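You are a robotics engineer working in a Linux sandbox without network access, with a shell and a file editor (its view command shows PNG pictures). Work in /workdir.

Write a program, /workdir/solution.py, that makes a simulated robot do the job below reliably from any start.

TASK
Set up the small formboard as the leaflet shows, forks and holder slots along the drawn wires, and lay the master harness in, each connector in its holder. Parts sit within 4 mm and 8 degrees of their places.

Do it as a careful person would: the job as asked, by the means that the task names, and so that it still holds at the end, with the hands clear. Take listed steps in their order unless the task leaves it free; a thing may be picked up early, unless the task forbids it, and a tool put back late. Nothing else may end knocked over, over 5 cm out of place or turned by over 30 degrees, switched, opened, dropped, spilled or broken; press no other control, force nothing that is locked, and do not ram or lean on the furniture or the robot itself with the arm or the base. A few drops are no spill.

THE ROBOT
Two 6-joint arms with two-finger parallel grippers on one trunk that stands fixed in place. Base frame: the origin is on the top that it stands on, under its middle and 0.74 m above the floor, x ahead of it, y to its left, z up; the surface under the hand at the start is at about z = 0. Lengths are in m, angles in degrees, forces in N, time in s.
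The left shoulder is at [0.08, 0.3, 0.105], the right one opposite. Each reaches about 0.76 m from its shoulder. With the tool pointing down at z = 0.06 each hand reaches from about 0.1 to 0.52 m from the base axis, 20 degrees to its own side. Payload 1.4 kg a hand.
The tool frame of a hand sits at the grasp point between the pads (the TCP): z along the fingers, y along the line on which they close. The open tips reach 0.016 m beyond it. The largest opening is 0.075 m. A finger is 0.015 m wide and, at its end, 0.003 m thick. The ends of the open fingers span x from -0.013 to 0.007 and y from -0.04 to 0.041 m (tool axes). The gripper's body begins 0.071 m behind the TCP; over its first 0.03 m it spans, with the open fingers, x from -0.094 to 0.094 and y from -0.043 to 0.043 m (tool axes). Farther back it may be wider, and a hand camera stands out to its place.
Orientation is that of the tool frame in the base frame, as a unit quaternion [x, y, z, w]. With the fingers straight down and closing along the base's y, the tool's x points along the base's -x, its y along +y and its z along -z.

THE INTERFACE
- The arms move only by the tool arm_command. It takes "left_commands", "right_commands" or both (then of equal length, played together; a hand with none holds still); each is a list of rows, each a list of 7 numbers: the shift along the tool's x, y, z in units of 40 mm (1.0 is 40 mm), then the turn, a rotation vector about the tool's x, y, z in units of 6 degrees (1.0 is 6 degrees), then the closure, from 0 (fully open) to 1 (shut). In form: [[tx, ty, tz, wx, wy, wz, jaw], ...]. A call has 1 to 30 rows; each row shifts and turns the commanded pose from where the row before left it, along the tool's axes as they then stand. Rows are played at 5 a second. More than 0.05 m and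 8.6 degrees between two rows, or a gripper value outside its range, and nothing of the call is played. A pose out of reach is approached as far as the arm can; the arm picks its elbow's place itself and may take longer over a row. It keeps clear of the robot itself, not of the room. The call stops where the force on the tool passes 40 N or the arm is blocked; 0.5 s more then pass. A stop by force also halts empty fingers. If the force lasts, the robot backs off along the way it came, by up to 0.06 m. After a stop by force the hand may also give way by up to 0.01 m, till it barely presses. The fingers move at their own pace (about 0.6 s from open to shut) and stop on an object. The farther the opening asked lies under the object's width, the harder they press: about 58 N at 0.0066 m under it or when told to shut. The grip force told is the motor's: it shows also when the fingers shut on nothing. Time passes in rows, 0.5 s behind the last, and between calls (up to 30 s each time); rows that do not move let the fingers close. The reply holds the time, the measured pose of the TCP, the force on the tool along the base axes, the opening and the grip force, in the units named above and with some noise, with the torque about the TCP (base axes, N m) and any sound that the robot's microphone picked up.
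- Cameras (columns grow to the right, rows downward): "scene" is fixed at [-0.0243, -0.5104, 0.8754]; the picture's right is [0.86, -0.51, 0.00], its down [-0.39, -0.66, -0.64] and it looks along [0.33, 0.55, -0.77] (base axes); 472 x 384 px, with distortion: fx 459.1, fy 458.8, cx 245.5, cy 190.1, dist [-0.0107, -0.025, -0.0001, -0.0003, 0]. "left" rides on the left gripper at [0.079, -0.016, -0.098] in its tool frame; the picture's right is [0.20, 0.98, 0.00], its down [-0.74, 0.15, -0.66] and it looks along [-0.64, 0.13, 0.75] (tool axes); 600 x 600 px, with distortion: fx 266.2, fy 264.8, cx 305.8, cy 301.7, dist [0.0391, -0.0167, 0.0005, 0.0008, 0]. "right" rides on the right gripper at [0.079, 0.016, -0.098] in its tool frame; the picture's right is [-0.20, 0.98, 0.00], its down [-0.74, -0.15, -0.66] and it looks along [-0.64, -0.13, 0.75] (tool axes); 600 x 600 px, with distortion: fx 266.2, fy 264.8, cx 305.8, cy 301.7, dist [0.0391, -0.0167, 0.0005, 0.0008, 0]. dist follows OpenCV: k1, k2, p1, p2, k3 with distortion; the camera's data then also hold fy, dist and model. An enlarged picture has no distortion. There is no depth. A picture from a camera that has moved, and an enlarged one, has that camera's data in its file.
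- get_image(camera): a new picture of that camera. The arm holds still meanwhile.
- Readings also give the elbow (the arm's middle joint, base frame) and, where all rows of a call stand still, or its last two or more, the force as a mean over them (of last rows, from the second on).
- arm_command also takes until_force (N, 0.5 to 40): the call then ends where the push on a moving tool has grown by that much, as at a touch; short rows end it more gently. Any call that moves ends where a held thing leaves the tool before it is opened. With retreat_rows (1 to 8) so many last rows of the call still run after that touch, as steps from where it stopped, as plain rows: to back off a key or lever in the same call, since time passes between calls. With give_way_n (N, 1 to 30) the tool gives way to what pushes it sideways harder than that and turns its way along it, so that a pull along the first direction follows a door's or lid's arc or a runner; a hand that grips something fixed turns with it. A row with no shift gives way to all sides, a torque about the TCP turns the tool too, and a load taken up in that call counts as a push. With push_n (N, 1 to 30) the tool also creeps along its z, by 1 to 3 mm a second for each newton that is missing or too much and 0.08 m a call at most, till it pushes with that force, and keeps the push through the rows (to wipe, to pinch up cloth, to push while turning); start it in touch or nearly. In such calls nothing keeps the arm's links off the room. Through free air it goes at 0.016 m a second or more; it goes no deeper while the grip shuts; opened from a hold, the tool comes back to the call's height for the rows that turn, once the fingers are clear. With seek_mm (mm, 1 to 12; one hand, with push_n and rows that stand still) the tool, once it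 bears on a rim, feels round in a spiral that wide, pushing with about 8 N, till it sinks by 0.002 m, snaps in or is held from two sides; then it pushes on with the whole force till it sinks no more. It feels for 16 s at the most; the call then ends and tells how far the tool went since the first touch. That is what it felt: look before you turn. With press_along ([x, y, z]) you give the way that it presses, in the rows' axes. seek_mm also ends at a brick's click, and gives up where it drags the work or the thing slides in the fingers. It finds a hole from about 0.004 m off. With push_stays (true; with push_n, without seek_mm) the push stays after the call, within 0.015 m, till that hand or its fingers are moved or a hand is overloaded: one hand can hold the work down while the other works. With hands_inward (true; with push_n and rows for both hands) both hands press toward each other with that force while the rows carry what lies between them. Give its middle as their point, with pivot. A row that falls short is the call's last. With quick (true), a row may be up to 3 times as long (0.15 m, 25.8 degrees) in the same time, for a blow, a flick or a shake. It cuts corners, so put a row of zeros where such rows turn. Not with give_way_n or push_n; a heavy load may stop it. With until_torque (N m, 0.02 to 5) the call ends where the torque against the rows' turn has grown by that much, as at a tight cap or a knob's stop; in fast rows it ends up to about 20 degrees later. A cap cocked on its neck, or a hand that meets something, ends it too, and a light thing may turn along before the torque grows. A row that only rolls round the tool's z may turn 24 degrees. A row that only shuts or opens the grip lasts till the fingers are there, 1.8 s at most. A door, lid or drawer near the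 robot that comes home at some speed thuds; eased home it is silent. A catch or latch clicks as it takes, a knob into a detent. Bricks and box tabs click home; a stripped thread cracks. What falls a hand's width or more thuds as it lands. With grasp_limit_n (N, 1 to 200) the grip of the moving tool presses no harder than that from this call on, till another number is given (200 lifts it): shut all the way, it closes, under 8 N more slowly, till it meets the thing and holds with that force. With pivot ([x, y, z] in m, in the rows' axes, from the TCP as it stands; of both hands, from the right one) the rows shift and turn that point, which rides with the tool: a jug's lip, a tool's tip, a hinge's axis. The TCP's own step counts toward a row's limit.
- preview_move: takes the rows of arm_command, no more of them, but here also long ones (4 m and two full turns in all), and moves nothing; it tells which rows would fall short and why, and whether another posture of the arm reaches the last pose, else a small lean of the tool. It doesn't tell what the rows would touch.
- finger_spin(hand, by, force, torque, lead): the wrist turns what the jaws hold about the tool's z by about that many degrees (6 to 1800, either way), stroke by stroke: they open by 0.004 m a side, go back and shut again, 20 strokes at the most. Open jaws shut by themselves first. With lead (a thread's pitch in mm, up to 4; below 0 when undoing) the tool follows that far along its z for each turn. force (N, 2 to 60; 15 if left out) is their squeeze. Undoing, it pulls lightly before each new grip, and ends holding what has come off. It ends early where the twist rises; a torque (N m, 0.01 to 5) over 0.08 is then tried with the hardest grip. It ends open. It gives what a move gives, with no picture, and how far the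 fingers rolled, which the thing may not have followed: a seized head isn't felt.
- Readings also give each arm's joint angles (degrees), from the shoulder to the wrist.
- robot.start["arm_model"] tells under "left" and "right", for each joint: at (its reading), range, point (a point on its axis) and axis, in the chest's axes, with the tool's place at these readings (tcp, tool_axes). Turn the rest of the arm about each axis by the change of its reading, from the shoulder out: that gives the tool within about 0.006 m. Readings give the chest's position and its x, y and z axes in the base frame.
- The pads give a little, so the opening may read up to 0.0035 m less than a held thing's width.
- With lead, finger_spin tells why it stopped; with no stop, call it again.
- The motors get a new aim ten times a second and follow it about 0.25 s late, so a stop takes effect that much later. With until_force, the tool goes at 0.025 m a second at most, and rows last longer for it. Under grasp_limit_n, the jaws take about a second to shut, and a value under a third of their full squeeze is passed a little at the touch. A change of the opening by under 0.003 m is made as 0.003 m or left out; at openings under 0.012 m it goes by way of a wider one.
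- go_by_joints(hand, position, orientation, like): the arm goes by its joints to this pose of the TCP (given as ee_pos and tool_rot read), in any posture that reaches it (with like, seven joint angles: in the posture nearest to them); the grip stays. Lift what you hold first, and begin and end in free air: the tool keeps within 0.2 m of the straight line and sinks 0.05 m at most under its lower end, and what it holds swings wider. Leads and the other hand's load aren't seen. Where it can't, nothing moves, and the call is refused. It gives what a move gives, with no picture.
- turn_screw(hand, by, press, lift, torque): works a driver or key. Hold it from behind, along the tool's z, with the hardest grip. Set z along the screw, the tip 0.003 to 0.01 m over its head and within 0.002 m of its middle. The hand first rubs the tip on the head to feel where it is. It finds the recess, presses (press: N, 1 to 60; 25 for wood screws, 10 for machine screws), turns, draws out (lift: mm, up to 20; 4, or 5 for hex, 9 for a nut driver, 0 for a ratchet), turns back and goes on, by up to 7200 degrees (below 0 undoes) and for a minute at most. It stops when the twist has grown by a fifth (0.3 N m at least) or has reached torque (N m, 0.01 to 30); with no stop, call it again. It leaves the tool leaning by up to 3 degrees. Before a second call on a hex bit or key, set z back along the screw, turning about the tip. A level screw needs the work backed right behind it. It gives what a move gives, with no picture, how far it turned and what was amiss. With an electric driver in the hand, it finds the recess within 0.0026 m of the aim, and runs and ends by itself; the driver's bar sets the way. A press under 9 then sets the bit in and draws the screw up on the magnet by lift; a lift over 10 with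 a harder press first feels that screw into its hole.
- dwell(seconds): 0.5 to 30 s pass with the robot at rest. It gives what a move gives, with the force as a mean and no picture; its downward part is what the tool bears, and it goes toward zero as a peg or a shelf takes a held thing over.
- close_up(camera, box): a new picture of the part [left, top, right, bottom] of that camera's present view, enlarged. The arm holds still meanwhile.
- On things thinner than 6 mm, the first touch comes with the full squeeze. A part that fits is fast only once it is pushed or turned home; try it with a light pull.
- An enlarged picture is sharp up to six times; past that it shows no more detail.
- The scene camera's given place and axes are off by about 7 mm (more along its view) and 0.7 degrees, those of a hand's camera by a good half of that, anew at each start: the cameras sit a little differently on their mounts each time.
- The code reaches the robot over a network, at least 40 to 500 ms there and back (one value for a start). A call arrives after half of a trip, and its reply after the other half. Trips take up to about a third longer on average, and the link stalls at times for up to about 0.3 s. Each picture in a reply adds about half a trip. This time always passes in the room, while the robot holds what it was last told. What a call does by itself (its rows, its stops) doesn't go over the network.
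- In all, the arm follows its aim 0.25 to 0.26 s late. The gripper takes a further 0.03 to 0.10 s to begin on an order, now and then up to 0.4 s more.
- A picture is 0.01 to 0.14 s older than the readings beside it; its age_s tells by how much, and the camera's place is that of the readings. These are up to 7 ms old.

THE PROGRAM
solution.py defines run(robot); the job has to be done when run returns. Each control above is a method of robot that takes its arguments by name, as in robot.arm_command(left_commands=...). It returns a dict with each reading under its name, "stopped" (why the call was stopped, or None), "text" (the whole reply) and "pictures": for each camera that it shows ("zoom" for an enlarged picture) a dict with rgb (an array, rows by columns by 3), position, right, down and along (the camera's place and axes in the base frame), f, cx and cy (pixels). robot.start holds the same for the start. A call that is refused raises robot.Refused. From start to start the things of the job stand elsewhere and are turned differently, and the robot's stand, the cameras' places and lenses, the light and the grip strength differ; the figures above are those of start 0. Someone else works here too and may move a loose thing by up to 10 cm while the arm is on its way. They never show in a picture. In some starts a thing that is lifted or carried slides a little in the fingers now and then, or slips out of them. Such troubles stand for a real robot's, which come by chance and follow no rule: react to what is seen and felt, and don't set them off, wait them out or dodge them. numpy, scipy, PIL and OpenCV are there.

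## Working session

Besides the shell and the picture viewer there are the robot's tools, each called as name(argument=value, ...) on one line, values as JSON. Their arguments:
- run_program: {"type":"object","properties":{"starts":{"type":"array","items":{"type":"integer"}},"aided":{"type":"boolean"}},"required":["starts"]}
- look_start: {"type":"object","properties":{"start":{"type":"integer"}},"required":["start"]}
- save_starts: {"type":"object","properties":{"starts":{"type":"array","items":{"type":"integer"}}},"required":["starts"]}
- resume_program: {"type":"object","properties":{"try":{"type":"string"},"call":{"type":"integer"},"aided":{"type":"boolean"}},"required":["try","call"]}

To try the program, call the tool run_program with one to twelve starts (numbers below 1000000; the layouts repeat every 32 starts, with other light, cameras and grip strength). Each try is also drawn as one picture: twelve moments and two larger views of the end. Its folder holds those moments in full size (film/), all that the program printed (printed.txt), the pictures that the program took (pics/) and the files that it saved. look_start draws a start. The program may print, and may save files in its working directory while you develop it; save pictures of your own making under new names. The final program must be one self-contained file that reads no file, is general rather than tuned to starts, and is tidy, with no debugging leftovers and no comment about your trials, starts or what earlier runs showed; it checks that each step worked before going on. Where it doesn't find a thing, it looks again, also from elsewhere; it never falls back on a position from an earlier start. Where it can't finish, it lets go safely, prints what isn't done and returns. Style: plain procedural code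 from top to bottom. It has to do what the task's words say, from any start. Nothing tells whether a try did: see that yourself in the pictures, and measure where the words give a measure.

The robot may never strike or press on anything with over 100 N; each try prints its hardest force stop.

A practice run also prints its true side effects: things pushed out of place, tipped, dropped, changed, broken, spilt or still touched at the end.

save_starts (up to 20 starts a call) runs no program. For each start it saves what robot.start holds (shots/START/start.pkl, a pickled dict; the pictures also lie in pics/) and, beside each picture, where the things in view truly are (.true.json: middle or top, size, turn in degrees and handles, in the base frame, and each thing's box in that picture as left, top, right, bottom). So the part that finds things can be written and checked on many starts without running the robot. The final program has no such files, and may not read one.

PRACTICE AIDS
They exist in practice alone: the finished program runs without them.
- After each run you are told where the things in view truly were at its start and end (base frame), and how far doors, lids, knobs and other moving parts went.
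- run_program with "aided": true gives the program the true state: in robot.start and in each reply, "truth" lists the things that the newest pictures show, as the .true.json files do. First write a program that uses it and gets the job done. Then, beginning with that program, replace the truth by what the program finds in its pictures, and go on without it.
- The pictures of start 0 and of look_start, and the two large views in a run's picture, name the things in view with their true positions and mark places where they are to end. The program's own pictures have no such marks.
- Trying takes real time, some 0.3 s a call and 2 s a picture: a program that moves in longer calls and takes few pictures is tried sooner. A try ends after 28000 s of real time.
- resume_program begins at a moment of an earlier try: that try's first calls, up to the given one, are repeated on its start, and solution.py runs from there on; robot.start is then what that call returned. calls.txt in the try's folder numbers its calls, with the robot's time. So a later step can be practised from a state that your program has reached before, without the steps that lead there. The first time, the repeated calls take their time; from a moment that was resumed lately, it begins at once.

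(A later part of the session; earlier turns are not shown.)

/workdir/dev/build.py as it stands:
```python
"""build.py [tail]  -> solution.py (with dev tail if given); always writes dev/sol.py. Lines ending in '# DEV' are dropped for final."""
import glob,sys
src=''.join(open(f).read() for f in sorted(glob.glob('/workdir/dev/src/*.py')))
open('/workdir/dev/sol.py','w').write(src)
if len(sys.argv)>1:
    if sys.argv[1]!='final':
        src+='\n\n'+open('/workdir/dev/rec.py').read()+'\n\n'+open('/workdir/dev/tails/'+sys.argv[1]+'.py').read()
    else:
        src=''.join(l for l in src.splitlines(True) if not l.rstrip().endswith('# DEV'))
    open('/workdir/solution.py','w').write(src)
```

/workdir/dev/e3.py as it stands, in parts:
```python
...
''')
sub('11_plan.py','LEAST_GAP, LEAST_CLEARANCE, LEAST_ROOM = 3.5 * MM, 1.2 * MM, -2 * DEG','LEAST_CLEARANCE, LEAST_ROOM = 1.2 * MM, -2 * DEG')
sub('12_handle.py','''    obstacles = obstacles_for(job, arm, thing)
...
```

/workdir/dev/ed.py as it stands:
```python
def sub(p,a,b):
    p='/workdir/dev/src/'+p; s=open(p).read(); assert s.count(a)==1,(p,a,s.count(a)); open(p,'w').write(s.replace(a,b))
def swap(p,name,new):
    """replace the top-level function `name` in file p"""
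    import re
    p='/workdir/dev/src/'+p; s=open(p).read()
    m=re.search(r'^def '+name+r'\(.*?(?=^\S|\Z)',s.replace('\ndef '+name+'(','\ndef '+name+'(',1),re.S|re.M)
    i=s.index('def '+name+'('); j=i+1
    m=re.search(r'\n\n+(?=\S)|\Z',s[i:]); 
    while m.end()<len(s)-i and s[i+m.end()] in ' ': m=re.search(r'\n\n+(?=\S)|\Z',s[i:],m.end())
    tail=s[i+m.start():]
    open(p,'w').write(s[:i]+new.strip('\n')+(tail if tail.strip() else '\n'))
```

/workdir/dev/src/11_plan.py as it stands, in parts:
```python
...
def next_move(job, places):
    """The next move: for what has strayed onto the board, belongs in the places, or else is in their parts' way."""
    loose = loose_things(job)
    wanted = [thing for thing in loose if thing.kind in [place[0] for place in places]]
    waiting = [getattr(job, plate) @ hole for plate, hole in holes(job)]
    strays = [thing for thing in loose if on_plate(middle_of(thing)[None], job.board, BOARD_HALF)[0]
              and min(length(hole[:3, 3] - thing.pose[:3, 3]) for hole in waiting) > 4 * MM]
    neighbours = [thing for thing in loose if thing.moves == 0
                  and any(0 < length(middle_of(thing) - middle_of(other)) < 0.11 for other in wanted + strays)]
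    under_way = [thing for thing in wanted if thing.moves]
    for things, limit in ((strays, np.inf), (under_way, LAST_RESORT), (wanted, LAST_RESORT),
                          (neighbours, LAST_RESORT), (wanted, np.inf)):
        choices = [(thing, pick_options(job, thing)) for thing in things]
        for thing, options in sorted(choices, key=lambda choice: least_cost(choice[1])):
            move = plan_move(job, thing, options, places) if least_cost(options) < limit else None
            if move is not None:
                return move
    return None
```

```bash
cd /workdir/dev; cat src/12_handle.py src/19_main.py
```

```text
# ---------------------------------------------------------------- measuring at the work

def fit_from_here(job, arm, thing, guesses, covariance, reaches=(20, 14, 9, 6, 4, 3, 2)):
    """Take a picture of a thing and fit it from each guess, the likeliest first; return the best fit."""
    others, middle = others_than(job, thing), carry_point(guesses[0], KINDS[thing.kind].middle)
    if thing.kind == "harness":
        picture = take_picture(job, arm)
        view = harness_view(job, picture, others)
        fits = [fit_shape([view], KINDS["harness"].shape, guess, in_axes_of(guess, covariance), reaches[1:])
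                for guess in guesses]
        scores = [fit.count for fit in fits]
    else:
        picture = take_picture(job, arm, middle - 0.006 * guesses[0][:3, 2], 0.09)
        view = part_view(job, picture, thing.kind, middle, others)
        fits = [fit_part([view], thing.kind, guess, in_axes_of(guess, covariance), reaches) for guess in guesses]
        scores = [fit.score for fit in fits]
    scores[0] += 0.08 * abs(scores[0])
    fit = fits[np.argmax(scores)]
    keep(job, "fit", picture=picture, thing=thing, pose=fit.pose, guesses=guesses, covariance=covariance)  # DEV
    note(job, "    fit", " ".join(f"{f.match:.2f}" for f in fits[:6]), "|", round(fit.match, 2), round(fit.count), round(getattr(fit, "cover", 0)), mmdeg(inverse(guesses[0]) @ fit.pose))  # DEV
    return fit


def is_good(fit):
    return fit.match > 0.35 and fit.count > 30


def skew_of(thing):
    """The turn about its axis that would bring a held part's faces flat to the pads; zero where they about are."""
    skew = (np.arctan2(thing.in_hand[1, 1], thing.in_hand[1, 0]) + 45 * DEG) % (90 * DEG) - 45 * DEG
    return skew if KINDS[thing.kind].askew is not None and abs(skew) > 4 * DEG else 0.0


def is_crooked(thing):
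    """Whether a held part is pinched partly along its axis, so that it may swing round between the pads."""
    return abs(thing.in_hand[1, 2]) > np.sin(4 * DEG)


def measure_load(job, arm):
    """Find how a thing lies in the fingers; where the picture doesn't tell, that stays as it was."""
    thing, tool = arm.load, tool_of(arm)
    known, eye = tool @ thing.in_hand, (tool @ mount_of(arm))[:3, 3]
    sight = unit(known[:3, 3] - eye)
    slides = [(0, 0, 0), (0, 7, 0), (6, 3, 0), (-6, 3, 0), (0, 3, 12), (0, 3, -12)]
    spins = (0, skew_of(thing) / 2, skew_of(thing)) if skew_of(thing) else (0,)
    if thing.kind == "post" and abs(sight @ known[:3, 2]) < 0.9:
        spins = (0, -30 * DEG, 30 * DEG)
    guesses = [tool @ shift(x * MM, 0, z * MM) @ turn(Y, angle * DEG) @ thing.in_hand @ turn(Z, spin)
               for x, z, angle in slides for spin in spins]
    turning = np.array([4, 4, 4] if thing.kind == "harness" else [0.25, 6, 0.25]) * DEG
    covariance = in_axes_of(inverse(tool), spread([3 * MM, 1.2 * MM, 3 * MM], turning))
    covariance[3:, 3:] += (len(spins) > 1) * (20 * DEG) ** 2 * np.outer(known[:3, 2], known[:3, 2])
    fit = fit_from_here(job, arm, thing, guesses, covariance)
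    if not is_good(fit):
        note(job, "    in hand: UNSEEN")  # DEV
        return
    if thing.kind in HOLDERS:
        covariance += in_axes_of(inverse(tool), spread(0, np.array([2, 0, 2]) * DEG))
        cocked = fit_part([fit.sights[0].view], thing.kind, fit.pose, in_axes_of(fit.pose, covariance), (9, 6, 4, 3, 2))
        note(job, "    cocked", round(fit.match, 2), round(cocked.match, 2), mmdeg(inverse(fit.pose) @ cocked.pose))  # DEV
        fit = cocked if cocked.match > fit.match + 0.08 else fit
    known = tool_of(arm) @ thing.in_hand
    moved = carry_point(fit.pose, KINDS[thing.kind].middle) - carry_point(known, KINDS[thing.kind].middle)
    has_slid = (length(np.cross(moved, sight)) > 2.5 * MM or length(moved) > 5 * MM
                or length(np.cross(fit.pose[:3, 2], known[:3, 2])) > 5 * DEG)
    doubtful_depth = 0.0 if has_slid or thing.kind == "harness" else 0.5 * (moved @ sight)
    note(job, "    in hand: across", round(length(np.cross(moved, sight)) / MM, 1), "along", round(moved @ sight / MM, 1), "slid" * bool(has_slid))  # DEV
    thing.in_hand = inverse(tool_of(arm)) @ shift(*-doubtful_depth * sight) @ fit.pose


def measure_seat(job, arm, stop):
    """Where a stop is, as this arm sees its plate from here; None if the plate isn't there. The block may get moved."""
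    if stop.plate is None:
        return stop.pose
    picture, pose = take_picture(job, arm), getattr(job, stop.plate)
    view = plate_view(picture, screens(job, picture) + thing_boxes(job.things))
    shape = BOARD if stop.plate == "board" else BLOCK
    fit = fit_shape([view], shape, pose, spread(2 * MM, 0.5 * DEG), (8, 6, 4, 3, 2, 2))
    keep(job, "plate", picture=picture, plate=stop.plate, pose=fit.pose)  # DEV
    note(job, "    plate", round(fit.match, 2), round(fit.count), mmdeg(inverse(pose @ stop.pose) @ fit.pose @ stop.pose))  # DEV
    off = inverse(pose @ stop.pose) @ fit.pose @ stop.pose
    if stop.plate == "block" and (fit.match < 0.68 or length(off[:2, 3]) > 4 * MM or abs(heading(off)) > 0.7 * DEG):
        note(job, "    block SHIFTED")  # DEV
        job.is_stale = True
    return fit.pose @ stop.pose if fit.match > (0.8 if job.is_stale else 0.5) and fit.count > 40 else None


# ---------------------------------------------------------------- taking a thing up

GAPS = np.array([8 * MM, 5.5 * MM, LEAST_GAP])
STILL = [np.zeros(6)]


def lose(job, thing, pose, mishap=None):
    """Give up what is known of a thing, but for the pose near which to look for it."""
    if mishap:
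        print(f"The {name_of(thing.kind)} {mishap}; looking for it again.")
    note(job, "  LOST", thing.kind, np.round(pose[:3, 3], 3))  # DEV
    thing.pose, job.things = pose, others_than(job, thing)
    job.lost.append(thing)


def widest_gap(job, arm, thing, tool, width):
    """The widest gap beside a thing with which the fingers keep clear at a grasp, and how clear."""
    obstacles, gaps = obstacles_for(job, arm, thing), GAPS[-1:] if width < THIN else GAPS
    clearance = np.array([stance_clearance(arm, tool[None], np.array([width]), gap, obstacles)[0][0] for gap in gaps])
    guarded = guard_clearance(arm, joints_for(arm, np.array([tool] * len(gaps))), width + 2 * gaps)
    best = np.argmax(np.minimum(clearance, gaps / 2) + np.minimum(guarded - 4 * MM, 0))
    return gaps[best], clearance[best]


def is_holding(job, arm):
    """Whether the load is still between the fingers; one that has left them is given up as lost."""
    if arm.load is not None and job.reply[arm.side + "_width"] < max(0.45 * arm.opening, 1.5 * MM):
        lose(job, arm.load, tool_of(arm) @ arm.load.in_hand, "has slipped out of the fingers")
        arm.load = None
    return arm.load is not None


def rise(job, arm, way):
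    """Lift the hand along its way up from wherever on it it is: gently at first."""
    ahead = [pose for pose in way if pose[2, 3] > tool_of(arm)[2, 3] + 2 * MM]
    for poses, speed in ((ahead[:-3], 0.18), (ahead[-3:], 0.4)):
        if poses:
            follow(job, arm, poses, speed)


def look_again(job, arm, thing):
    """Fit a thing that is at rest, as this arm sees it from here."""
    covariance = spread([3 * MM, 3 * MM, 0.8 * MM], np.array([1.5, 1.5, 4]) * DEG)
    return fit_from_here(job, arm, thing, [thing.pose], covariance)


def has_gone(job, arm, thing):
    """Whether a thing is seen not to be where it was; the fingers may hide too much of it to tell."""
    fit = look_again(job, arm, thing)
    note(job, "  above", fit.in_sight, round(fit.match, 2), round(pose_gap(fit.pose, thing.pose)[0] / MM, 1))  # DEV
    return pose_gap(fit.pose, thing.pose)[0] > 5 * MM if is_good(fit) else fit.in_sight > 90


def close_in(job, arm, thing, way, width):
    """Go down around a thing, making sure that it is still there, and shut the fingers; return whether they have it."""
    if follow(job, arm, way[-2:1:-1], 0.3) or settle(job, arm, way[2]) > 4 * MM:
        note(job, "  blocked above", state(job, arm, way[2]))  # DEV
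        return False
    if has_gone(job, arm, thing) or follow(job, arm, way[:1], 0.15) or settle(job, arm, way[0]) > 4 * MM:
        note(job, "  blocked", state(job, arm, way[0]))  # DEV
        return False
    note(job, "  down", state(job, arm, way[0]))  # DEV
    opening, arm.load = arm.opening, thing
    measured = set_opening(job, arm, width)
    note(job, "  shut", state(job, arm, way[0]))  # DEV
    least = 0.2 * width if is_crooked(thing) else 0.5 * width if skew_of(thing) else width - 4.5 * MM
    if least < measured < width + 3 * MM:
        arm.opening = min(width, measured + 1.5 * MM)
        return True
    arm.load = None
    set_opening(job, arm, opening)
    return False


def take_up(job, move):
    """Look at a thing from above, grasp it and lift it; return whether it is in the hand."""
    arm, thing = move.arm, move.thing
    way = way_up(arm, thing.pose @ move.grasp)
    above = joints_for(arm, way[-1])
    is_roomy = arm_clearance(arm, above[None], obstacles_for(job, arm), FULL_OPENING)[0] > TRAVEL_MARGIN
    if not use_arm(job, arm):
        return False
    arm.opening = FULL_OPENING if is_roomy else move.width + 2 * LEAST_GAP
    if not travel(job, arm, above):
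        return False
    fit = look_again(job, arm, thing)
    if not is_good(fit):
        lose(job, thing, thing.pose, "isn't seen where it was")
        return False
    thing.pose, thing.in_hand, way = fit.pose, inverse(move.grasp), way_up(arm, fit.pose @ move.grasp)
    gap, clearance = widest_gap(job, arm, thing, way[0], move.width)
    note(job, "  gap", gap, round(clearance * 1000, 1))  # DEV
    if clearance < 0:
        return False
    set_opening(job, arm, move.width + 2 * gap)
    if close_in(job, arm, thing, way, move.width):
        job.things = others_than(job, thing)
    else:
        lose(job, thing, thing.pose, "couldn't be grasped")
    rise(job, arm, way)
    note(job, "  lifted", state(job, arm, way[-1]))  # DEV
    return is_holding(job, arm)


# ---------------------------------------------------------------- putting a thing down

def press_down(job, arm, goal, aside=np.zeros(3), **options):
    """Press the load down lightly, with a small step aside; return whether the tool has come down to its goal."""
    turned = tool_of(arm)[:3, :3]
    rows = [np.append(aside @ turned, np.zeros(3))] + STILL * 5
    play(job, arm, rows, push_n=9.0, press_along=(-turned[2]).tolist(), **options)
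    note(job, "  pressed", (aside * 1000).round(1), options, state(job, arm, goal))  # DEV
    return tool_of(arm)[2, 3] - goal[2, 3] < 7 * MM


def press_home(job, arm, goal):
    """Press the load into its seat. Where it sticks, yield to the rim's push, and at last feel for the hole."""
    aside = np.zeros(3)
    for _ in range(3):
        if press_down(job, arm, goal, aside):
            return True
        aside = np.clip(np.multiply(job.reply[arm.side + "_force"], [1, 1, 0]) / 4, -2, 2) * MM
    return press_down(job, arm, goal, seek_mm=3.0)


def let_go(job, arm):
    """Take the weight of the arm off the load, open the fingers and lift the hand away."""
    way = way_up(arm, tool_of(arm))
    gap, _ = widest_gap(job, arm, arm.load, way[0], arm.opening)
    bearing = np.clip(job.reply[arm.side + "_force"][2] / 3, 0, 5) * MM
    play(job, arm, [np.append(way[0][2, :3] * bearing, np.zeros(3))] + STILL)
    note(job, "  eased", state(job, arm, way[0]))  # DEV
    arm.load = None
    set_opening(job, arm, max(arm.opening, job.reply[arm.side + "_width"]) + 2 * gap)
    note(job, "  opened", gap, state(job, arm, way[0]))  # DEV
    rise(job, arm, way)


def is_seated(job, arm, thing, stop):
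    """Look whether a thing sits all the way down at a stop, and the right way round."""
    seat = measure_seat(job, arm, stop)
    if seat is None:
        return False
    sight = (tool_of(arm) @ mount_of(arm))[:3, 3] - carry_point(seat, KINDS[thing.kind].middle)
    beside_hole = shift(*sight / sight[2] * PEG_LENGTH * MM) @ seat
    guesses = [shift(z=height * MM) @ seat for height in range(0, 15, 2)] + [beside_hole]
    guesses += [seat @ turn(Z, spin * DEG) for spin in range(90, 360 // KINDS[thing.kind].symmetry, 90)]
    fit = fit_from_here(job, arm, thing, guesses, spread([0.5 * MM, 0.5 * MM, MM], DEG), (9, 6, 4, 3, 2))
    note(job, "    seated within", is_good(fit) and round(farthest_off(thing.kind, fit.pose, seat) / MM, 1))  # DEV
    return is_good(fit) and fit.match > 0.5 and farthest_off(thing.kind, fit.pose, seat) < SEATED


def lower_into(job, arm, stop):
    """From above a stop, measure the load and its seat and bring the two together; return whether it went in."""
    thing = arm.load
    entry = 0.0 if stop.plate is None else 27 * MM if thing.kind == "harness" else PEG_LENGTH * MM
    way = way_up(arm, stop_poses(job, [stop])[0] @ inverse(thing.in_hand))
    lowest, highest = way[0][2, 3] + entry + 16 * MM, tool_of(arm)[2, 3] - 5 * MM
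    waypoints = [pose for pose in way[::-1] if lowest < pose[2, 3] < highest]
    if follow(job, arm, waypoints + [shift(z=entry + 14 * MM) @ way[0]]) or not is_holding(job, arm):
        return False
    seat = measure_seat(job, arm, stop)
    if seat is None:
        return False
    measure_load(job, arm)
    goal = seat @ inverse(thing.in_hand)
    above = shift(z=entry + 4 * MM) @ goal
    if widest_gap(job, arm, thing, goal, arm.opening)[1] < -MM or follow(job, arm, [above], 0.2):
        return False
    settle(job, arm, above, 0.5 * MM)
    note(job, "  entry", state(job, arm, shift(z=entry + 4 * MM) @ goal))  # DEV
    follow(job, arm, [shift(z=-1.5 * MM) @ goal], 0.05, until_force=10.0)
    note(job, "  lowered", state(job, arm, goal))  # DEV
    if not is_holding(job, arm) or stop.plate is None:
        return is_holding(job, arm)
    return press_home(job, arm, goal)


def put_down(job, arm, stop):
    """Take the load to a stop, leave it there and look at it; return whether it was left there."""
    thing, seat = arm.load, stop_poses(job, [stop])[0]
    arrived = travel(job, arm, joints_for(arm, way_up(arm, seat @ inverse(thing.in_hand))[-1]))
    if not is_holding(job, arm) or not arrived:
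        return False
    for _ in range(2):
        if lower_into(job, arm, stop):
            let_go(job, arm)
            thing.pose, thing.moves = seat, thing.moves + 1
            if stop.plate is None or thing.kind == "harness":
                lose(job, thing, seat)
            elif is_seated(job, arm, thing, stop):
                job.things.append(thing)
            else:
                lose(job, thing, seat, "isn't seen to sit in its hole")
            return True
        if not is_holding(job, arm):
            break
        print(f"The {name_of(thing.kind)} didn't go in.")
    rise(job, arm, way_up(arm, seat @ inverse(thing.in_hand)))
    return False


def lay_down(job, arm, tool):
    """Lower the load toward a pose of the tool till it touches, and let go of it."""
    thing, way = arm.load, way_up(arm, tool)
    arrived = travel(job, arm, joints_for(arm, way[-1]))
    if is_holding(job, arm) and arrived:
        follow(job, arm, [*way[-2:0:-1], shift(z=-MM) @ tool], 0.12, until_force=8.0)
    if is_holding(job, arm) and arrived:
        pose = tool_of(arm) @ thing.in_hand
        let_go(job, arm)
        lose(job, thing, pose)


def present_hold(arm):
    return [(arm, grasp_table([(inverse(arm.load.in_hand), arm.opening, 0.0)]))]


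def put_aside(job, arm):
    """Leave the load on a free spot of the table."""
    for _ in range(3):
        if not is_holding(job, arm):
            return
        thing, options = arm.load, present_hold(arm)
        move = (move_by_waiting_stop(job, thing, options, []) if thing.kind == "harness"
                else move_by_lying_stop(job, thing, options))
        note(job, "  aside", move and describe(job, move))  # DEV
        if move is None:
            return
        tool = stop_poses(job, [move.stop])[0] @ move.grasp
        lay_down(job, arm, tool)
        if arm.load is not None:
            arm.setbacks.append(tool)


def bring_on(job, arm, places):
    """Bring the load to its next stop, which is chosen anew by how it has come to lie in the fingers."""
    for _ in range(4):
        measure_load(job, arm)
        move = plan_move(job, arm.load, present_hold(arm), places)
        note(job, " ", move and describe(job, move))  # DEV
        if move is None or put_down(job, arm, move.stop) or not is_holding(job, arm):
            return
        note(job, "  SETBACK not put")  # DEV
        arm.setbacks.append(stop_poses(job, [move.stop])[0] @ move.grasp)


def make_move(job, move, places):
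    """Take a thing up and bring it on; where that fails, leave it where it was or on a free spot.

    Each pose of the tool at which something fails is kept as a setback, which later plans avoid.
    """
    arm, thing = move.arm, move.thing
    note(job, describe(job, move))  # DEV
    if not take_up(job, move):
        note(job, "  SETBACK not taken")  # DEV
        arm.setbacks.append(thing.pose @ move.grasp)
    elif is_crooked(thing):
        put_aside(job, arm)
    else:
        bring_on(job, arm, places)
    if is_holding(job, arm):
        note(job, "  SETBACK put back")  # DEV
        arm.setbacks.append(thing.pose @ move.grasp)
        lay_down(job, arm, thing.pose @ inverse(thing.in_hand))
        put_aside(job, arm)


# ---------------------------------------------------------------- the job

JOB = [None]  # DEV


def new_job(robot):
    return Record(robot=robot, reply=robot.start, arms={side: new_arm(robot.start, side) for side in SIDES},
                  random=np.random.default_rng(0), board=None, block=None, leaflet=None, table=None,
                  things=[], lost=[], sightings=[], pictures=[], is_stale=False)


def find_fixtures(job):
    if job.block is None:
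        find_block(job)
    if job.leaflet is None:
        find_leaflet(job)


def look_around(job):
    """Calibrate the arms and find everything on the table; return whether the board was found."""
    if not all(calibrate_arm(job, arm) for arm in job.arms.values()):
        return False
    find_leaflet(job)
    for side in SIDES[::-1]:
        survey(job, job.arms[side])
    find_fixtures(job)
    calibrate_on_block(job)
    find_table(job)
    find_missing(job)
    search(job)
    return True


def search(job, around=None):
    """Take new pictures of the table, or of its part around a point, for as long as something is missing."""
    for _ in range(1 if around is not None else 2):
        if missing_kinds(job):
            note(job, "SEARCH", missing_kinds(job), around)  # DEV
            job.pictures = []
            for arm in job.arms.values() if around is None else nearest_arms(job, around):
                survey(job, arm, around)
            if around is None:
                find_fixtures(job)
            find_missing(job)


def look_afresh(job):
    """Forget the block and all that isn't in its place, and find them anew."""
    for thing in loose_things(job):
        job.things = others_than(job, thing)
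    job.block, job.is_stale = None, False
    search(job)


def find_lost(job):
    """Look for what has been lost from sight: where it was last, then around there, then everywhere."""
    while job.lost:
        thing, known = job.lost.pop(), len(job.things)
        if thing.kind == "harness" or inspect(job, thing.kind, middle_of(thing)) is None:
            search(job, middle_of(thing))
            search(job)
        for found in job.things[known:]:
            found.moves = thing.moves


def next_places(job):
    """The empty places of the first step that isn't done."""
    return next(filter(None, (empty_places(job, places) for places in STEPS + [[HARNESS_PLACE]])), [])


def work(job):
    """Make one move after another. Where there is none, look afresh a few times before giving up."""
    dead_ends = 0
    for _ in range(70):
        places = next_places(job)
        if not places or dead_ends > 3 or any(arm.load is not None for arm in job.arms.values()):
            return
        move = next_move(job, places)
        if move is None:
            note(job, "STUCK")  # DEV
            dead_ends += 1
        else:
            make_move(job, move, places)
            find_lost(job)
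        if move is None or job.is_stale:
            look_afresh(job)


def clear_hands(job):
    """Lower what a hand still holds till it touches down, let go of it, and park both arms."""
    for arm in job.arms.values():
        if is_holding(job, arm):
            play(job, arm, [np.append(-0.01 * tool_of(arm)[2, :3], np.zeros(3))] * 30, until_force=10.0)
            let_go(job, arm)
    for arm in job.arms.values():
        park(job, arm)


def run(robot):
    job = new_job(robot)
    JOB[0] = job  # DEV
    try:
        if look_around(job):
            say(job, "missing", missing_kinds(job), time.process_time())  # DEV
            save_job(job, "job.pkl")  # DEV
            work(job)
        else:
            print("The board wasn't found.")
    except robot.Refused as refusal:
        print("The robot refused a call:", refusal)
    clear_hands(job)
    undone = [name_of(place[0]) for place in empty_places(job, PLACES + [HARNESS_PLACE])]
    print("Not in place: " + ", ".join(undone) if undone else "The formboard is set up and the harness is laid in.")
```

```bash
cd /workdir/dev; cat > /tmp/e.py <<'EOF'
from ed import *
sub('11_plan.py','"""The next move: for what has strayed onto the board, belongs in the places, or else is in their parts\' way."""','"""The next move toward filling the places: strays on the board first, then their parts, then what is in the way."""')
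EOF
PYTHONPATH=/workdir/dev python3 /tmp/e.py; python3 build.py final; cd /workdir; wc -l solution.py; awk 'length>120{print FILENAME": "FNR": "length}' solution.py; python3 -m py_compile solution.py && echo ok; grep -n -i "DEV\|note(\|keep(\|say(\|open(\|pickle\|truth\|trial\|start [0-9]" solution.py; python3 -m pyflakes solution.py 2>&1 | head
```

```text
2385 solution.py
ok
python3.13: No module named pyflakes
```

```bash
cd /workdir/dev; cat src/04_vision.py src/05_parts.py | grep -v '# DEV$'
```

```text
# ---------------------------------------------------------------- pictures

CREAM = np.array([190.0, 183.0, 166.0])

# The range of hue and the least saturation of each thing, once the board looks cream.
COLOURS = {"red": (-16, 9, 0.5), "orange": (9, 30, 0.6), "yellow": (33, 58, 0.66), "post": (30, 105, 0.33),
           "green": (112, 155, 0.45), "fork": (203, 240, 0.45), "table": (150, 195, 0.17)}


def take_picture(job, arm, point=None, size=None):
    """A picture from a hand's camera: its whole view, or enlarged to this size around a point."""
    lens, corner, width = arm.lens, np.zeros(2), arm.lens.size
    if point is not None:
        local = carry_point(inverse(tool_of(arm) @ mount_of(arm)), point)
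        width = np.clip(lens.f * size * length(local) / local[2] ** 2, lens.size / 6, lens.size)
        corner = np.clip(lens.centre + lens.f * local[:2] / local[2] - width / 2, 0, lens.size - width)
    frame = [int(value) for value in (*corner, *(corner.astype(int) + int(width)))]
    shot = job.robot.close_up(camera=arm.side, box=frame)["pictures"]["zoom"]
    arm.joints = solve_joints(arm.side, read_camera(shot) @ inverse(arm.mount), NO_ERRORS)
    held = [] if arm.load is None else [carry(arm.load.in_hand, piece) for piece in KINDS[arm.load.kind].shape.pieces]
    return Record(arm=arm, joints=arm.joints, opening=arm.opening, held=held, rgb=shot["rgb"], f=shot["f"],
                  centre=np.array([shot["cx"], shot["cy"]]) - 0.5,
                  postures={side: other.joints for side, other in job.arms.items()})


def camera_of(picture):
    return tool_of(picture.arm, picture.joints) @ mount_of(picture.arm)


def balanced(picture):
    """The picture, smoothed, with the colours set so that the board looks cream."""
    gain = 1.0 if picture.arm.gain is None else picture.arm.gain
    return cv2.GaussianBlur(picture.rgb.astype(np.float32), (0, 0), 0.8) * np.float32(gain)


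def ramp(values, middle, width):
    return np.clip(0.5 + (values - middle) / width, 0, 1)


def colour_signal(picture, kind):
    """How far each pixel has the colour of a thing, from 0 to 1."""
    colours = balanced(picture)
    hue, saturation, value = cv2.split(cv2.cvtColor(colours, cv2.COLOR_RGB2HSV))
    if kind == "white":
        greenness = np.log(cv2.GaussianBlur(colours, (0, 0), 1.2) + 1) @ np.float32([-1, 2, -1])
        in_warm_shade = ramp(saturation, 0.2, -0.06) * ramp(greenness, 0.038, -0.016)
        return np.maximum(ramp(saturation, 0.095, -0.04), in_warm_shade) * ramp(value, 125, 50)
    if kind == "pale":
        return ramp(saturation, 0.15, -0.08) * ramp(value, 65, 20)
    if kind == "harness":
        return ramp(value, 42, -16)
    low, high, least = COLOURS[kind]
    away = np.abs((hue - (low + high) / 2 + 180) % 360 - 180)
    return ramp(away, (high - low) / 2, -6) * ramp(saturation, least, 0.16) * ramp(value, 22, 12)


def project(view, points):
    """The pixels of points that are given in the camera's axes."""
    return view.centre + view.f * points[..., :2] / np.maximum(points[..., 2:], 0.005)


def pixel_rays(view, pixels):
    return np.concatenate([(pixels - view.centre) / view.f, np.ones(np.shape(pixels)[:-1] + (1,))], -1)


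def point_at_height(picture, pixels, height):
    camera = camera_of(picture)
    rays = pixel_rays(picture, pixels) @ camera[:3, :3].T
    return camera[:3, 3] + rays * ((camera[2, 3] - height) / np.maximum(-rays[..., 2:], 0.01))


def sample(image, pixels, outside=0.0):
    pixels = np.clip(pixels, -9000, 9000).astype(np.float32)
    flat = pixels.reshape(-1, pixels.shape[-2], 2)
    values = cv2.remap(image, flat, None, cv2.INTER_LINEAR, borderValue=(outside,) * 4)
    return values.reshape(pixels.shape[:-1] + image.shape[2:])


def outline(picture, pose, pieces, margin=0):
    """The mask of convex pieces whose pose is given in the camera's axes, grown by some pixels."""
    mask = np.zeros(picture.rgb.shape[:2], np.uint8)
    for piece in pieces:
        local = carry(pose, piece)
        if local[:, 2].max() > 0.01:
            pixels = np.clip(project(picture, local), -8000, 8000)
            cv2.fillConvexPoly(mask, cv2.convexHull((pixels * 8).round().astype(np.int32)), 1, shift=3)
    return grown(mask, margin)


def grown(mask, margin):
    return cv2.distanceTransform((mask == 0).astype(np.uint8), cv2.DIST_L2, 3) <= margin


def gripper_mask(picture, margin, with_load=True):
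    """Where the camera's own gripper is in a picture; the margin is a length at the fingers."""
    pieces = gripper_pieces(picture.opening) + picture.held * with_load
    return outline(picture, inverse(mount_of(picture.arm)), pieces, margin * picture.f / 0.125)


def sight_blocked(eye, points, obstacles):
    """Whether a box stands between the eye and each point; both may be arrays."""
    return first_hit(eye, points - eye, obstacles) < 1


def first_hit(eye, ways, obstacles):
    """How many times its own length each way from the eye goes before it meets a box."""
    nearest = np.full(np.broadcast_shapes(np.shape(eye), np.shape(ways))[:-1], np.inf)
    for obstacle in obstacles:
        start, way = (eye - obstacle.pose[:3, 3]) @ obstacle.pose[:3, :3], ways @ obstacle.pose[:3, :3] + 1e-12
        first, second = (-obstacle.half - start) / way, (obstacle.half - start) / way
        enter, leave = np.minimum(first, second).max(-1), np.maximum(first, second).min(-1)
        nearest = np.where((0 < enter) & (enter < leave), np.minimum(nearest, enter), nearest)
    return nearest


def depth_map(picture, obstacles):
    """The depth at which each pixel meets a box, reckoned on a coarse grid."""
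    camera, size = camera_of(picture), picture.rgb.shape[0]
    steps = (np.arange(150) + 0.5) * size / 150 - 0.5
    ways = pixel_rays(picture, np.dstack(np.meshgrid(steps, steps))) @ camera[:3, :3].T
    depth = np.minimum(first_hit(camera[:3, 3], ways, obstacles), 9).astype(np.float32)
    return cv2.resize(depth, (size, size), interpolation=cv2.INTER_NEAREST)


# ---------------------------------------------------------------- fitting shapes to edges

def visible_edges(shape, pose):
    """The edge points of a shape that the camera sees: their indices, the way out, and their sign."""
    eye = inverse(pose)[:3, 3]
    if shape.planes is None:
        return np.arange(len(shape.points)), np.cross(shape.along, UP), shape.signed
    to_eye = unit(eye - shape.points)
    first, second = np.sum(shape.first * to_eye, 1), np.sum(shape.second * to_eye, 1)
    contour = first * second < 0
    crease = (np.minimum(first, second) > 0.12) & (np.sum(shape.first * shape.second, 1) < 0.9)
    index = np.flatnonzero(contour | crease)
    bulge = unit(shape.first[index] + shape.second[index])
    out = unit(np.cross(shape.along[index], to_eye[index]))
    out *= np.where(np.sum(out * bulge, 1) < 0, -1, 1)[:, None]
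    start = shape.points[index] + np.where(contour[index, None], 0.25 * out, 0.1 * bulge) * MM
    height = np.einsum("nk,pfk->npf", start, shape.planes[..., :3]) + shape.planes[..., 3]
    slope = np.einsum("nk,pfk->npf", to_eye[index], shape.planes[..., :3]) + 1e-12
    enter = np.where(slope < 0, -height / slope, -np.inf).max(2)
    leave = np.where(slope > 0, -height / slope, np.inf).min(2)
    crossed = enter < leave
    seen = ~(crossed & (leave > 0)).any(1)
    on_outline = contour[index] & ~crossed[:, :len(shape.body)].any(1) & shape.signed[index]
    return index[seen], out[seen], on_outline[seen]


def edge_view(picture, inside, hidden=False, obstacles=(), alike=False, faintest=0.02):
    """What a fit needs of a picture. Across a signed edge the inside signal falls, except where all is alike."""
    image = np.dstack([balanced(picture), inside]).astype(np.float32)
    image[hidden] = np.nan
    return Record(image=image, alike=np.zeros(image.shape[:2], np.uint8) + alike, f=picture.f, centre=picture.centre,
                  camera=camera_of(picture), obstacles=obstacles, faintest=faintest)


def measure_edges(view, shape, pose, reach):
    """Look across each visible edge of the shape for the edge in the picture, this many pixels far."""
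    local = inverse(view.camera) @ pose
    index, out, signed = visible_edges(shape, local)
    points, along = shape.points[index], shape.along[index]
    in_camera = carry(local, points)
    pixels = project(view, in_camera)
    tangent = unit(project(view, carry(local, points + 1e-4 * along)) - pixels)
    normal = np.column_stack([tangent[:, 1], -tangent[:, 0]])
    normal *= np.sign(np.sum(normal * (project(view, carry(local, points + 1e-4 * out)) - pixels), 1))[:, None]
    keep = (in_camera[:, 2] > 0.03) & np.isfinite(sample(view.image, pixels[None], np.nan)[0, :, 3])
    keep &= ~sight_blocked(view.camera[:3, 3], carry(pose, points), view.obstacles)
    if keep.sum() < 8:
        return None
    points, pixels, normal, tangent, signed = (a[keep] for a in (points, pixels, normal, tangent, signed))
    signed = signed & (sample(view.alike, (pixels + 2 * normal)[None])[0] == 0)
    steps = np.arange(-np.ceil(reach) - 3, np.ceil(reach) + 3.5)
    across = pixels[:, None] + normal[:, None] * steps[:, None]
    profile = sum(sample(view.image, across + side * tangent[:, None], np.nan) for side in (-1.5, 0, 1.5)) / 3
    slope = np.nan_to_num(length(profile[:, 3:-1, :3] - profile[:, 1:-3, :3]))
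    contrast = slope[:, 1:-1] / np.nan_to_num(profile[:, 3:-3, :3].max(2) + 60, nan=60)
    signal = profile[..., 3]
    fall = np.nan_to_num(np.fmax(signal[:, :-6], signal[:, 1:-5]) - np.fmin(signal[:, 6:], signal[:, 5:-1]))
    strength = np.where(signed[:, None], ramp(fall, 0.25, 0.3) * ramp(contrast, view.faintest, 0.03),
                        ramp(contrast, 0.045, 0.05))
    peak = (slope[:, 1:-1] >= slope[:, :-2]) & (slope[:, 1:-1] >= slope[:, 2:])
    appeal = peak * strength * (1 + np.minimum(contrast, 0.3) * 3) * (1 - 0.6 * (steps[3:-3] / (reach + 1)) ** 2)
    rows, best = np.arange(len(points)), appeal.argmax(1)
    before, at, after = (slope[rows, best + k] for k in range(3))
    offset = steps[best + 3] + np.clip(0.5 * (before - after) / np.minimum(before - 2 * at + after, -1e-6), -1, 1)
    weight = (peak * strength)[rows, best]
    return Record(points=points, normal=normal, found=pixels + normal * offset[:, None],
                  weight=weight, signed=signed, matched=weight * np.exp(-(offset / 1.8) ** 2))


def edge_equations(view, edges, pose, scale):
    """The normal equations that pull the shape's edges onto those found, for a twist of the shape."""
    local = inverse(view.camera) @ pose
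    points = carry(local, edges.points)
    miss = np.sum((edges.found - project(view, points)) * edges.normal, 1)
    depth = np.maximum(points[:, 2:], 0.005)
    pull = np.column_stack([edges.normal, -np.sum(edges.normal * points[:, :2] / depth, 1)]) * view.f / depth
    pull = pull @ local[:3, :3]
    jacobian = np.hstack([pull, np.cross(edges.points, pull)])
    weight = edges.weight * np.where(edges.signed, 1.0, min(0.5, 1.5 / scale)) / (1 + (miss / scale) ** 2) ** 2 / 4
    return jacobian.T @ (jacobian * weight[:, None]), jacobian.T @ (weight * miss)


def fit_shape(views, shape, pose, covariance, reaches, prior=None, noise=np.zeros((6, 6))):
    """Fit the pose of a shape to pictures, held to a prior pose (the first guess, if none is given).

    Each picture may see the shape off that pose by the given noise. The result has the pose,
    what the pictures alone tell of it, and the share of the shape's edges that they show.
    """
    prior, stiffness = pose if prior is None else prior, np.linalg.inv(covariance)
    sights, information = [Record(view=view, pose=pose) for view in views], np.zeros((6, 6))
    for reach in (*reaches, None):
        for sight in sights:
            sight.edges = measure_edges(sight.view, shape, sight.pose, reach or 2)
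        sights = [sight for sight in sights if sight.edges is not None]
        for narrowing in (1.0, 0.5, 0.35) if reach and sights else ():
            for sight in sights:
                told, pull = edge_equations(sight.view, sight.edges, sight.pose, max(reach * narrowing, 1.0))
                softening = np.linalg.inv(np.eye(6) + told @ noise)
                sight.told = softening @ told
                sight.pull = softening @ pull - sight.told @ to_twist(inverse(sight.pose) @ pose)
            information = sum(sight.told for sight in sights)
            pull = sum(sight.pull for sight in sights) + stiffness @ to_twist(inverse(pose) @ prior)
            step = np.linalg.solve(information + stiffness, pull)
            pose = pose @ from_twist(step)
            for sight in sights:
                sight.pose = pose @ from_twist(noise @ (sight.pull - sight.told @ step))
    matched = np.concatenate([[0]] + [sight.edges.matched for sight in sights])
    return Record(pose=pose, information=information, sights=sights,
                  match=matched.mean(), count=matched.sum(), in_sight=len(matched))


# ---------------------------------------------------------------- the parts and the harness

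def peg_piece():
    levels = [(0, 4.75), (2.1 - PEG_LENGTH, 4.75), (-PEG_LENGTH, 3)]
    return loft(*[(z, -half, half, -half, half) for z, half in levels])


def fork_pieces():
    prong = loft((13.3, -7, 7, 6.5, 11.5), (34.8, -7, 7, 6.5, 11.5), (40.1, -7, 7, 10, 11.5))
    return [bevelled(7, 11.5, 13.3)] + mirrored(prong)


def holder_pieces():
    walls = [(10, 4), (20, 4), (25, 1.5)]
    return ([bevelled(18.5, 16.5, 10), loft(*[(z, -18.5, wall - 18.5, -16.5, 16.5) for z, wall in walls])]
            + mirrored(loft(*[(z, -14.5, 14.5, 16.5 - wall, 16.5) for z, wall in walls]))
            + mirrored(loft(*[(z, 18.5 - wall, 18.5, 7.5, 16.5) for z, wall in walls])))


def resting_turns(spins):
    """Ways that a part may rest: upright, leaning or lying (by tilt, bearing and spin), or upside down."""
    tilt, bearing, spin = grid(np.array([22, 45, 67, 90]), np.arange(0, 360, 15), np.array(spins)) * DEG
    yaws = turn(Z, np.arange(0, 180, 10 if len(spins) > 1 else 180) * DEG)
    return np.concatenate([yaws, turn(Z, bearing) @ turn(Y, tilt) @ turn(Z, spin), yaws @ turn(X, np.pi)])


def grasp_pose(spin, tilt, along, aside, height):
    """The tool in the axes of a thing, with the middle of its pads at this place on the thing's faces."""
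    return turn(Z, spin) @ shift(along, aside, height) @ turn(Y, np.pi - tilt) @ shift(z=-8 * MM)


def face_grasps(shape, spin, aside, width, is_round):
    """Grasps on two opposite faces of a part, each with a cost by how well the pads bear and the camera sees."""
    tilt, along, height = grid(np.r_[-145, -120:121:10, 145] * DEG, np.arange(-12, 13, 3) * MM,
                               np.arange(9 * MM, shape.points[:, 2].max(), (7 if is_round else 3) * MM))
    poses = grasp_pose(spin, tilt, along, aside, height)
    pad_x, pad_z = grid(np.arange(-6, 6.1, 1.5) * MM, np.arange(-9, 15.1, 1.5) * MM)
    pad, inward = carry(poses, np.column_stack([pad_x, 0 * pad_x, pad_z])), (width / 2 - 0.5 * MM) * poses[0, :3, 1]
    bearing = np.all([height_over(pad + side * inward, shape.planes[:len(shape.body)]) < 0 for side in (-1, 1)], 0)
    area = bearing.sum(1) * (6.0 if is_round else 2.25)
    off_axis = np.abs(np.sum(pad @ turn(Z, spin)[:3, 0] * bearing, 1)) / np.maximum(bearing.sum(1), 1)
    costs = 90 / np.maximum(area, 1) + off_axis / (8 * MM) + np.abs(along) / (30 * MM) + 0.4 * (tilt / (50 * DEG)) ** 2
    costs += (tilt < -5 * DEG) * (1.5 if is_round else 0.7) + 3 * (width < THIN)
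    keep = (area > 60) & (off_axis < 9 * MM) & (np.abs(along) < (4 + np.abs(tilt) / DEG / 6) * MM)
    if width < THIN:
        fingers = both_fingers(width + 2 * LEAST_GAP)
        keep[keep] = (height_over(carry(poses[keep], fingers[:, :3]), shape.planes) - fingers[:, 3]).min(1) > 2 * MM
    return [(turned @ pose, width, cost) for turned in turn(Z, np.arange(0, 360, 15 if is_round else 180) * DEG)
            for pose, cost in zip(poses[keep], costs[keep])]


def grasp_table(grasps):
    poses, widths, costs = (np.array(column) for column in zip(*grasps))
    return Record(poses=poses, widths=widths, costs=costs)


def askew_grasps(grasps, corners):
    """Grasps that meet the faces at an angle, for a part that can't be reached squarely."""
    return grasp_table([(turned @ pose, 2 * np.abs(corners @ (turned @ pose)[:3, 1]).max(), cost + 4 + abs(skew) / 15)
                        for skew in (-30, -15, 15, 30) for turned in [turn(Z, skew * DEG)]
                        for pose, width, cost in grasps if width > THIN and cost < 2.2])


def part_kind(body, symmetry, faces, blob=None):
    """A part has its origin at its shoulder, z up its body, its peg below, and x along the wire.

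    It is grasped on pairs of faces: (their heading, how far their middle lies aside, their distance).
    """
    corners = np.vstack(body) / MM
    low, high = corners.min(0), corners.max(0)
    steps = [np.linspace(a + 3, b - 3, int((b - a) / 7) + 1) for a, b in zip(low, high)]
    balls = [(*point, 3.5) for point in grid(*steps).T] + [(0, 0, -4, 5.5), (0, 0, -9, 5.5)]
    shape, is_round = solid(body, [peg_piece()]), symmetry == 4
    grasps = [grasp for spin, aside, width in faces
              for grasp in face_grasps(shape, spin * DEG, aside * MM, width * MM, is_round)]
    return Record(shape=shape, symmetry=symmetry, boxes=[(low, high), ((-5, -5, -PEG_LENGTH), (5, 5, 0))],
                  balls=np.array(balls) * MM, middle=np.array([0, 0, high[2] / 2 * MM]), blob=blob or body,
                  turns=resting_turns([0] if is_round else range(0, 180, 30)), grasps=grasp_table(grasps),
                  askew=None if is_round else askew_grasps(grasps, corners * MM))


# The harness has the axes of the board, with its origin on the middle line of its trunk.
TRUNK_RADIUS, BRANCH_RADIUS, SLEEVE_RADIUS, CONNECTOR_HALF = 4.5, 3.5, 6.5, np.array([13.0, 11.0, 9.0])
TUBES = [(-140, 0, 140, 0, TRUNK_RADIUS), (-70, 0, -70, 60, BRANCH_RADIUS), (60, 0, 60, 58, BRANCH_RADIUS),
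         (72, 70, 135, 70, BRANCH_RADIUS), (0, 0, 0, -58, BRANCH_RADIUS), (-12, -70, -85, -70, BRANCH_RADIUS),
         (60, 59, 71, 70, BRANCH_RADIUS), (0, -59, -11, -70, BRANCH_RADIUS)]
SLEEVES = [(x - 10, 0, x + 10, 0, SLEEVE_RADIUS) for x in (-70, 0, 60)]
HARNESS_ON_TABLE, HARNESS_ON_BOARD = 9 * MM, 19 * MM


def tube_piece(x0, y0, x1, y1, radius):
    along = shift(x0 * MM, y0 * MM) @ turn(Z, np.arctan2(y1 - y0, x1 - x0)) @ turn(Y, 90 * DEG)
    return carry(along, lathe((0, radius), (np.hypot(x1 - x0, y1 - y0), radius)))


def harness_grasps(boxes):
    """Grasps across the tubes near the middle of the harness, where the fingers clear the rest of it."""
    grasps = []
    for index, (x0, y0, x1, y1, radius) in enumerate(TUBES[:6]):
        spin, tilt, along, height = grid(np.array([0, np.pi]), np.arange(-20, 41, 10) * DEG,
                                         np.arange(8, np.hypot(x1 - x0, y1 - y0) - 7, 4) * MM, np.array([2, 4]) * MM)
        tube = shift(x0 * MM, y0 * MM) @ turn(Z, np.arctan2(y1 - y0, x1 - x0))
        tools = tube @ shift(along) @ grasp_pose(spin, tilt, 0, 0, height)
        fingers = np.vstack([both_fingers(2 * (radius + gap) * MM) for gap in (0, 4, 8)])
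        rest = [box(np.eye(4), *corners) for corners in boxes[:index] + boxes[index + 1:]]
        clearance = np.concatenate([box_clearance(carry(part, fingers[:, :3]), fingers[:, 3], rest)
                                    for part in np.array_split(tools, 8)])
        lever = length(tools[:, :2, 3])
        costs = lever / 0.025 + height / (8 * MM) + (tilt / (45 * DEG)) ** 2 + 3 * MM / clearance.clip(MM)
        keep = (clearance > 2 * MM) & (lever < 0.1)
        grasps += [(tool, 2 * radius * MM, cost) for tool, cost in zip(tools[keep], costs[keep])]
    return grasp_table(grasps)


def harness_kind():
    boxes = [((min(x0, x1) - r * (y0 != y1), min(y0, y1) - r * (x0 != x1), -r),
              (max(x0, x1) + r * (y0 != y1), max(y0, y1) + r * (x0 != x1), r)) for x0, y0, x1, y1, r in TUBES + SLEEVES]
    balls = [(*point, 0, r + 1) for x0, y0, x1, y1, r in TUBES for point in points_along((x0, y0), (x1, y1), 12)]
    connectors = []
    for _, x, y, angle in STEPS[3]:
        half = CONNECTOR_HALF[[1, 0, 2]] if angle % 180 else CONNECTOR_HALF
        boxes.append(((x, y, 0) - half, (x, y, 0) + half))
        balls += [(x + dx, y + dy, 0, 10) for dx in (-5, 5) for dy in (-5, 5)]
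        connectors.append(loft(*[(z, x - half[0], x + half[0], y - half[1], y + half[1]) for z in (-half[2], half[2])]))
    shape = solid([tube_piece(*tube) for tube in TUBES + SLEEVES], connectors, 3 * MM)
    return Record(shape=shape, symmetry=1, boxes=boxes, balls=np.array(balls) * MM, middle=np.zeros(3),
                  grasps=harness_grasps(boxes), askew=None)


HOLDER = part_kind(holder_pieces(), 1, [(0, 0, 33), (90, 0, 37), (0, -14.5, 4), (0, 14.5, 4)],
                   [loft(*[(z, -18.5, 18.5, -16.5, 16.5) for z in (0, 25)])])
KINDS = {"fork": part_kind(fork_pieces(), 2, [(0, 0, 23), (90, 0, 14), (0, -9, 5), (0, 9, 5)]),
         "post": part_kind([lathe((0, 7.5), (31.5, 7.5), (39.2, 4))], 4, [(0, 0, 15)]),
         "harness": harness_kind(), **dict.fromkeys(HOLDERS, HOLDER)}


def name_of(kind):
    return kind + " holder" if kind in HOLDERS else kind
```

```bash
cd /workdir; cat > /tmp/lint.py <<'EOF'
import ast,collections,sys
src=open('/workdir/solution.py').read()
t=ast.parse(src)
loads=collections.Counter(n.id for n in ast.walk(t) if isinstance(n,ast.Name) and isinstance(n.ctx,ast.Load))
top=[]
for n in t.body:
    if isinstance(n,ast.FunctionDef): top.append(n.name)
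    elif isinstance(n,ast.Assign):
        for x in ast.walk(n):
            if isinstance(x,ast.Name) and isinstance(x.ctx,ast.Store) and any(x in ast.walk(tg) for tg in n.targets): top.append(x.id)
    elif isinstance(n,(ast.Import,ast.ImportFrom)):
        top+= [a.asname or a.name for a in n.names]
print('unused top',[x for x in top if not loads[x] and x!='run'])
print('dups',[k for k,v in collections.Counter(top).items() if v>1])
import builtins
for f in ast.walk(t):
    if isinstance(f,ast.FunctionDef):
        st={n.id for n in ast.walk(f) if isinstance(n,ast.Name) and isinstance(n.ctx,ast.Store)}|{a.arg for g in ast.walk(f) if isinstance(g,(ast.FunctionDef,ast.Lambda)) for a in g.args.args+g.args.kwonlyargs+([g.args.vararg] if g.args.vararg else [])+([g.args.kwarg] if g.args.kwarg else [])}
        st|={g.name for g in ast.walk(f) if isinstance(g,ast.FunctionDef)}|{h.name for h in ast.walk(f) if isinstance(h,ast.ExceptHandler) and h.name}
        ld={n.id for n in ast.walk(f) if isinstance(n,ast.Name) and isinstance(n.ctx,ast.Load)}
        un=[x for x in st-ld if x!='_' and x!=f.name]
        ud=[x for x in ld-st-set(top) if not hasattr(builtins,x)]
        if un or ud: print(f.name,'unused',un,'undefined',ud)
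EOF
python3 /tmp/lint.py; cp solution.py dev/final_v2.py; md5sum solution.py
```

```text
unused top []
dups []
clearance unused [] undefined ['job', 'arm', 'obstacles']
is_free unused [] undefined ['clearance', 'goal', 'ends', 'arm']
worth unused [] undefined ['looks']
count_in unused [] undefined ['job', 'worth', 'looks', 'need', 'spots']
options_among unused [] undefined ['job', 'thing']
38cdff9c553026d608ac140f030d655b  solution.py
```

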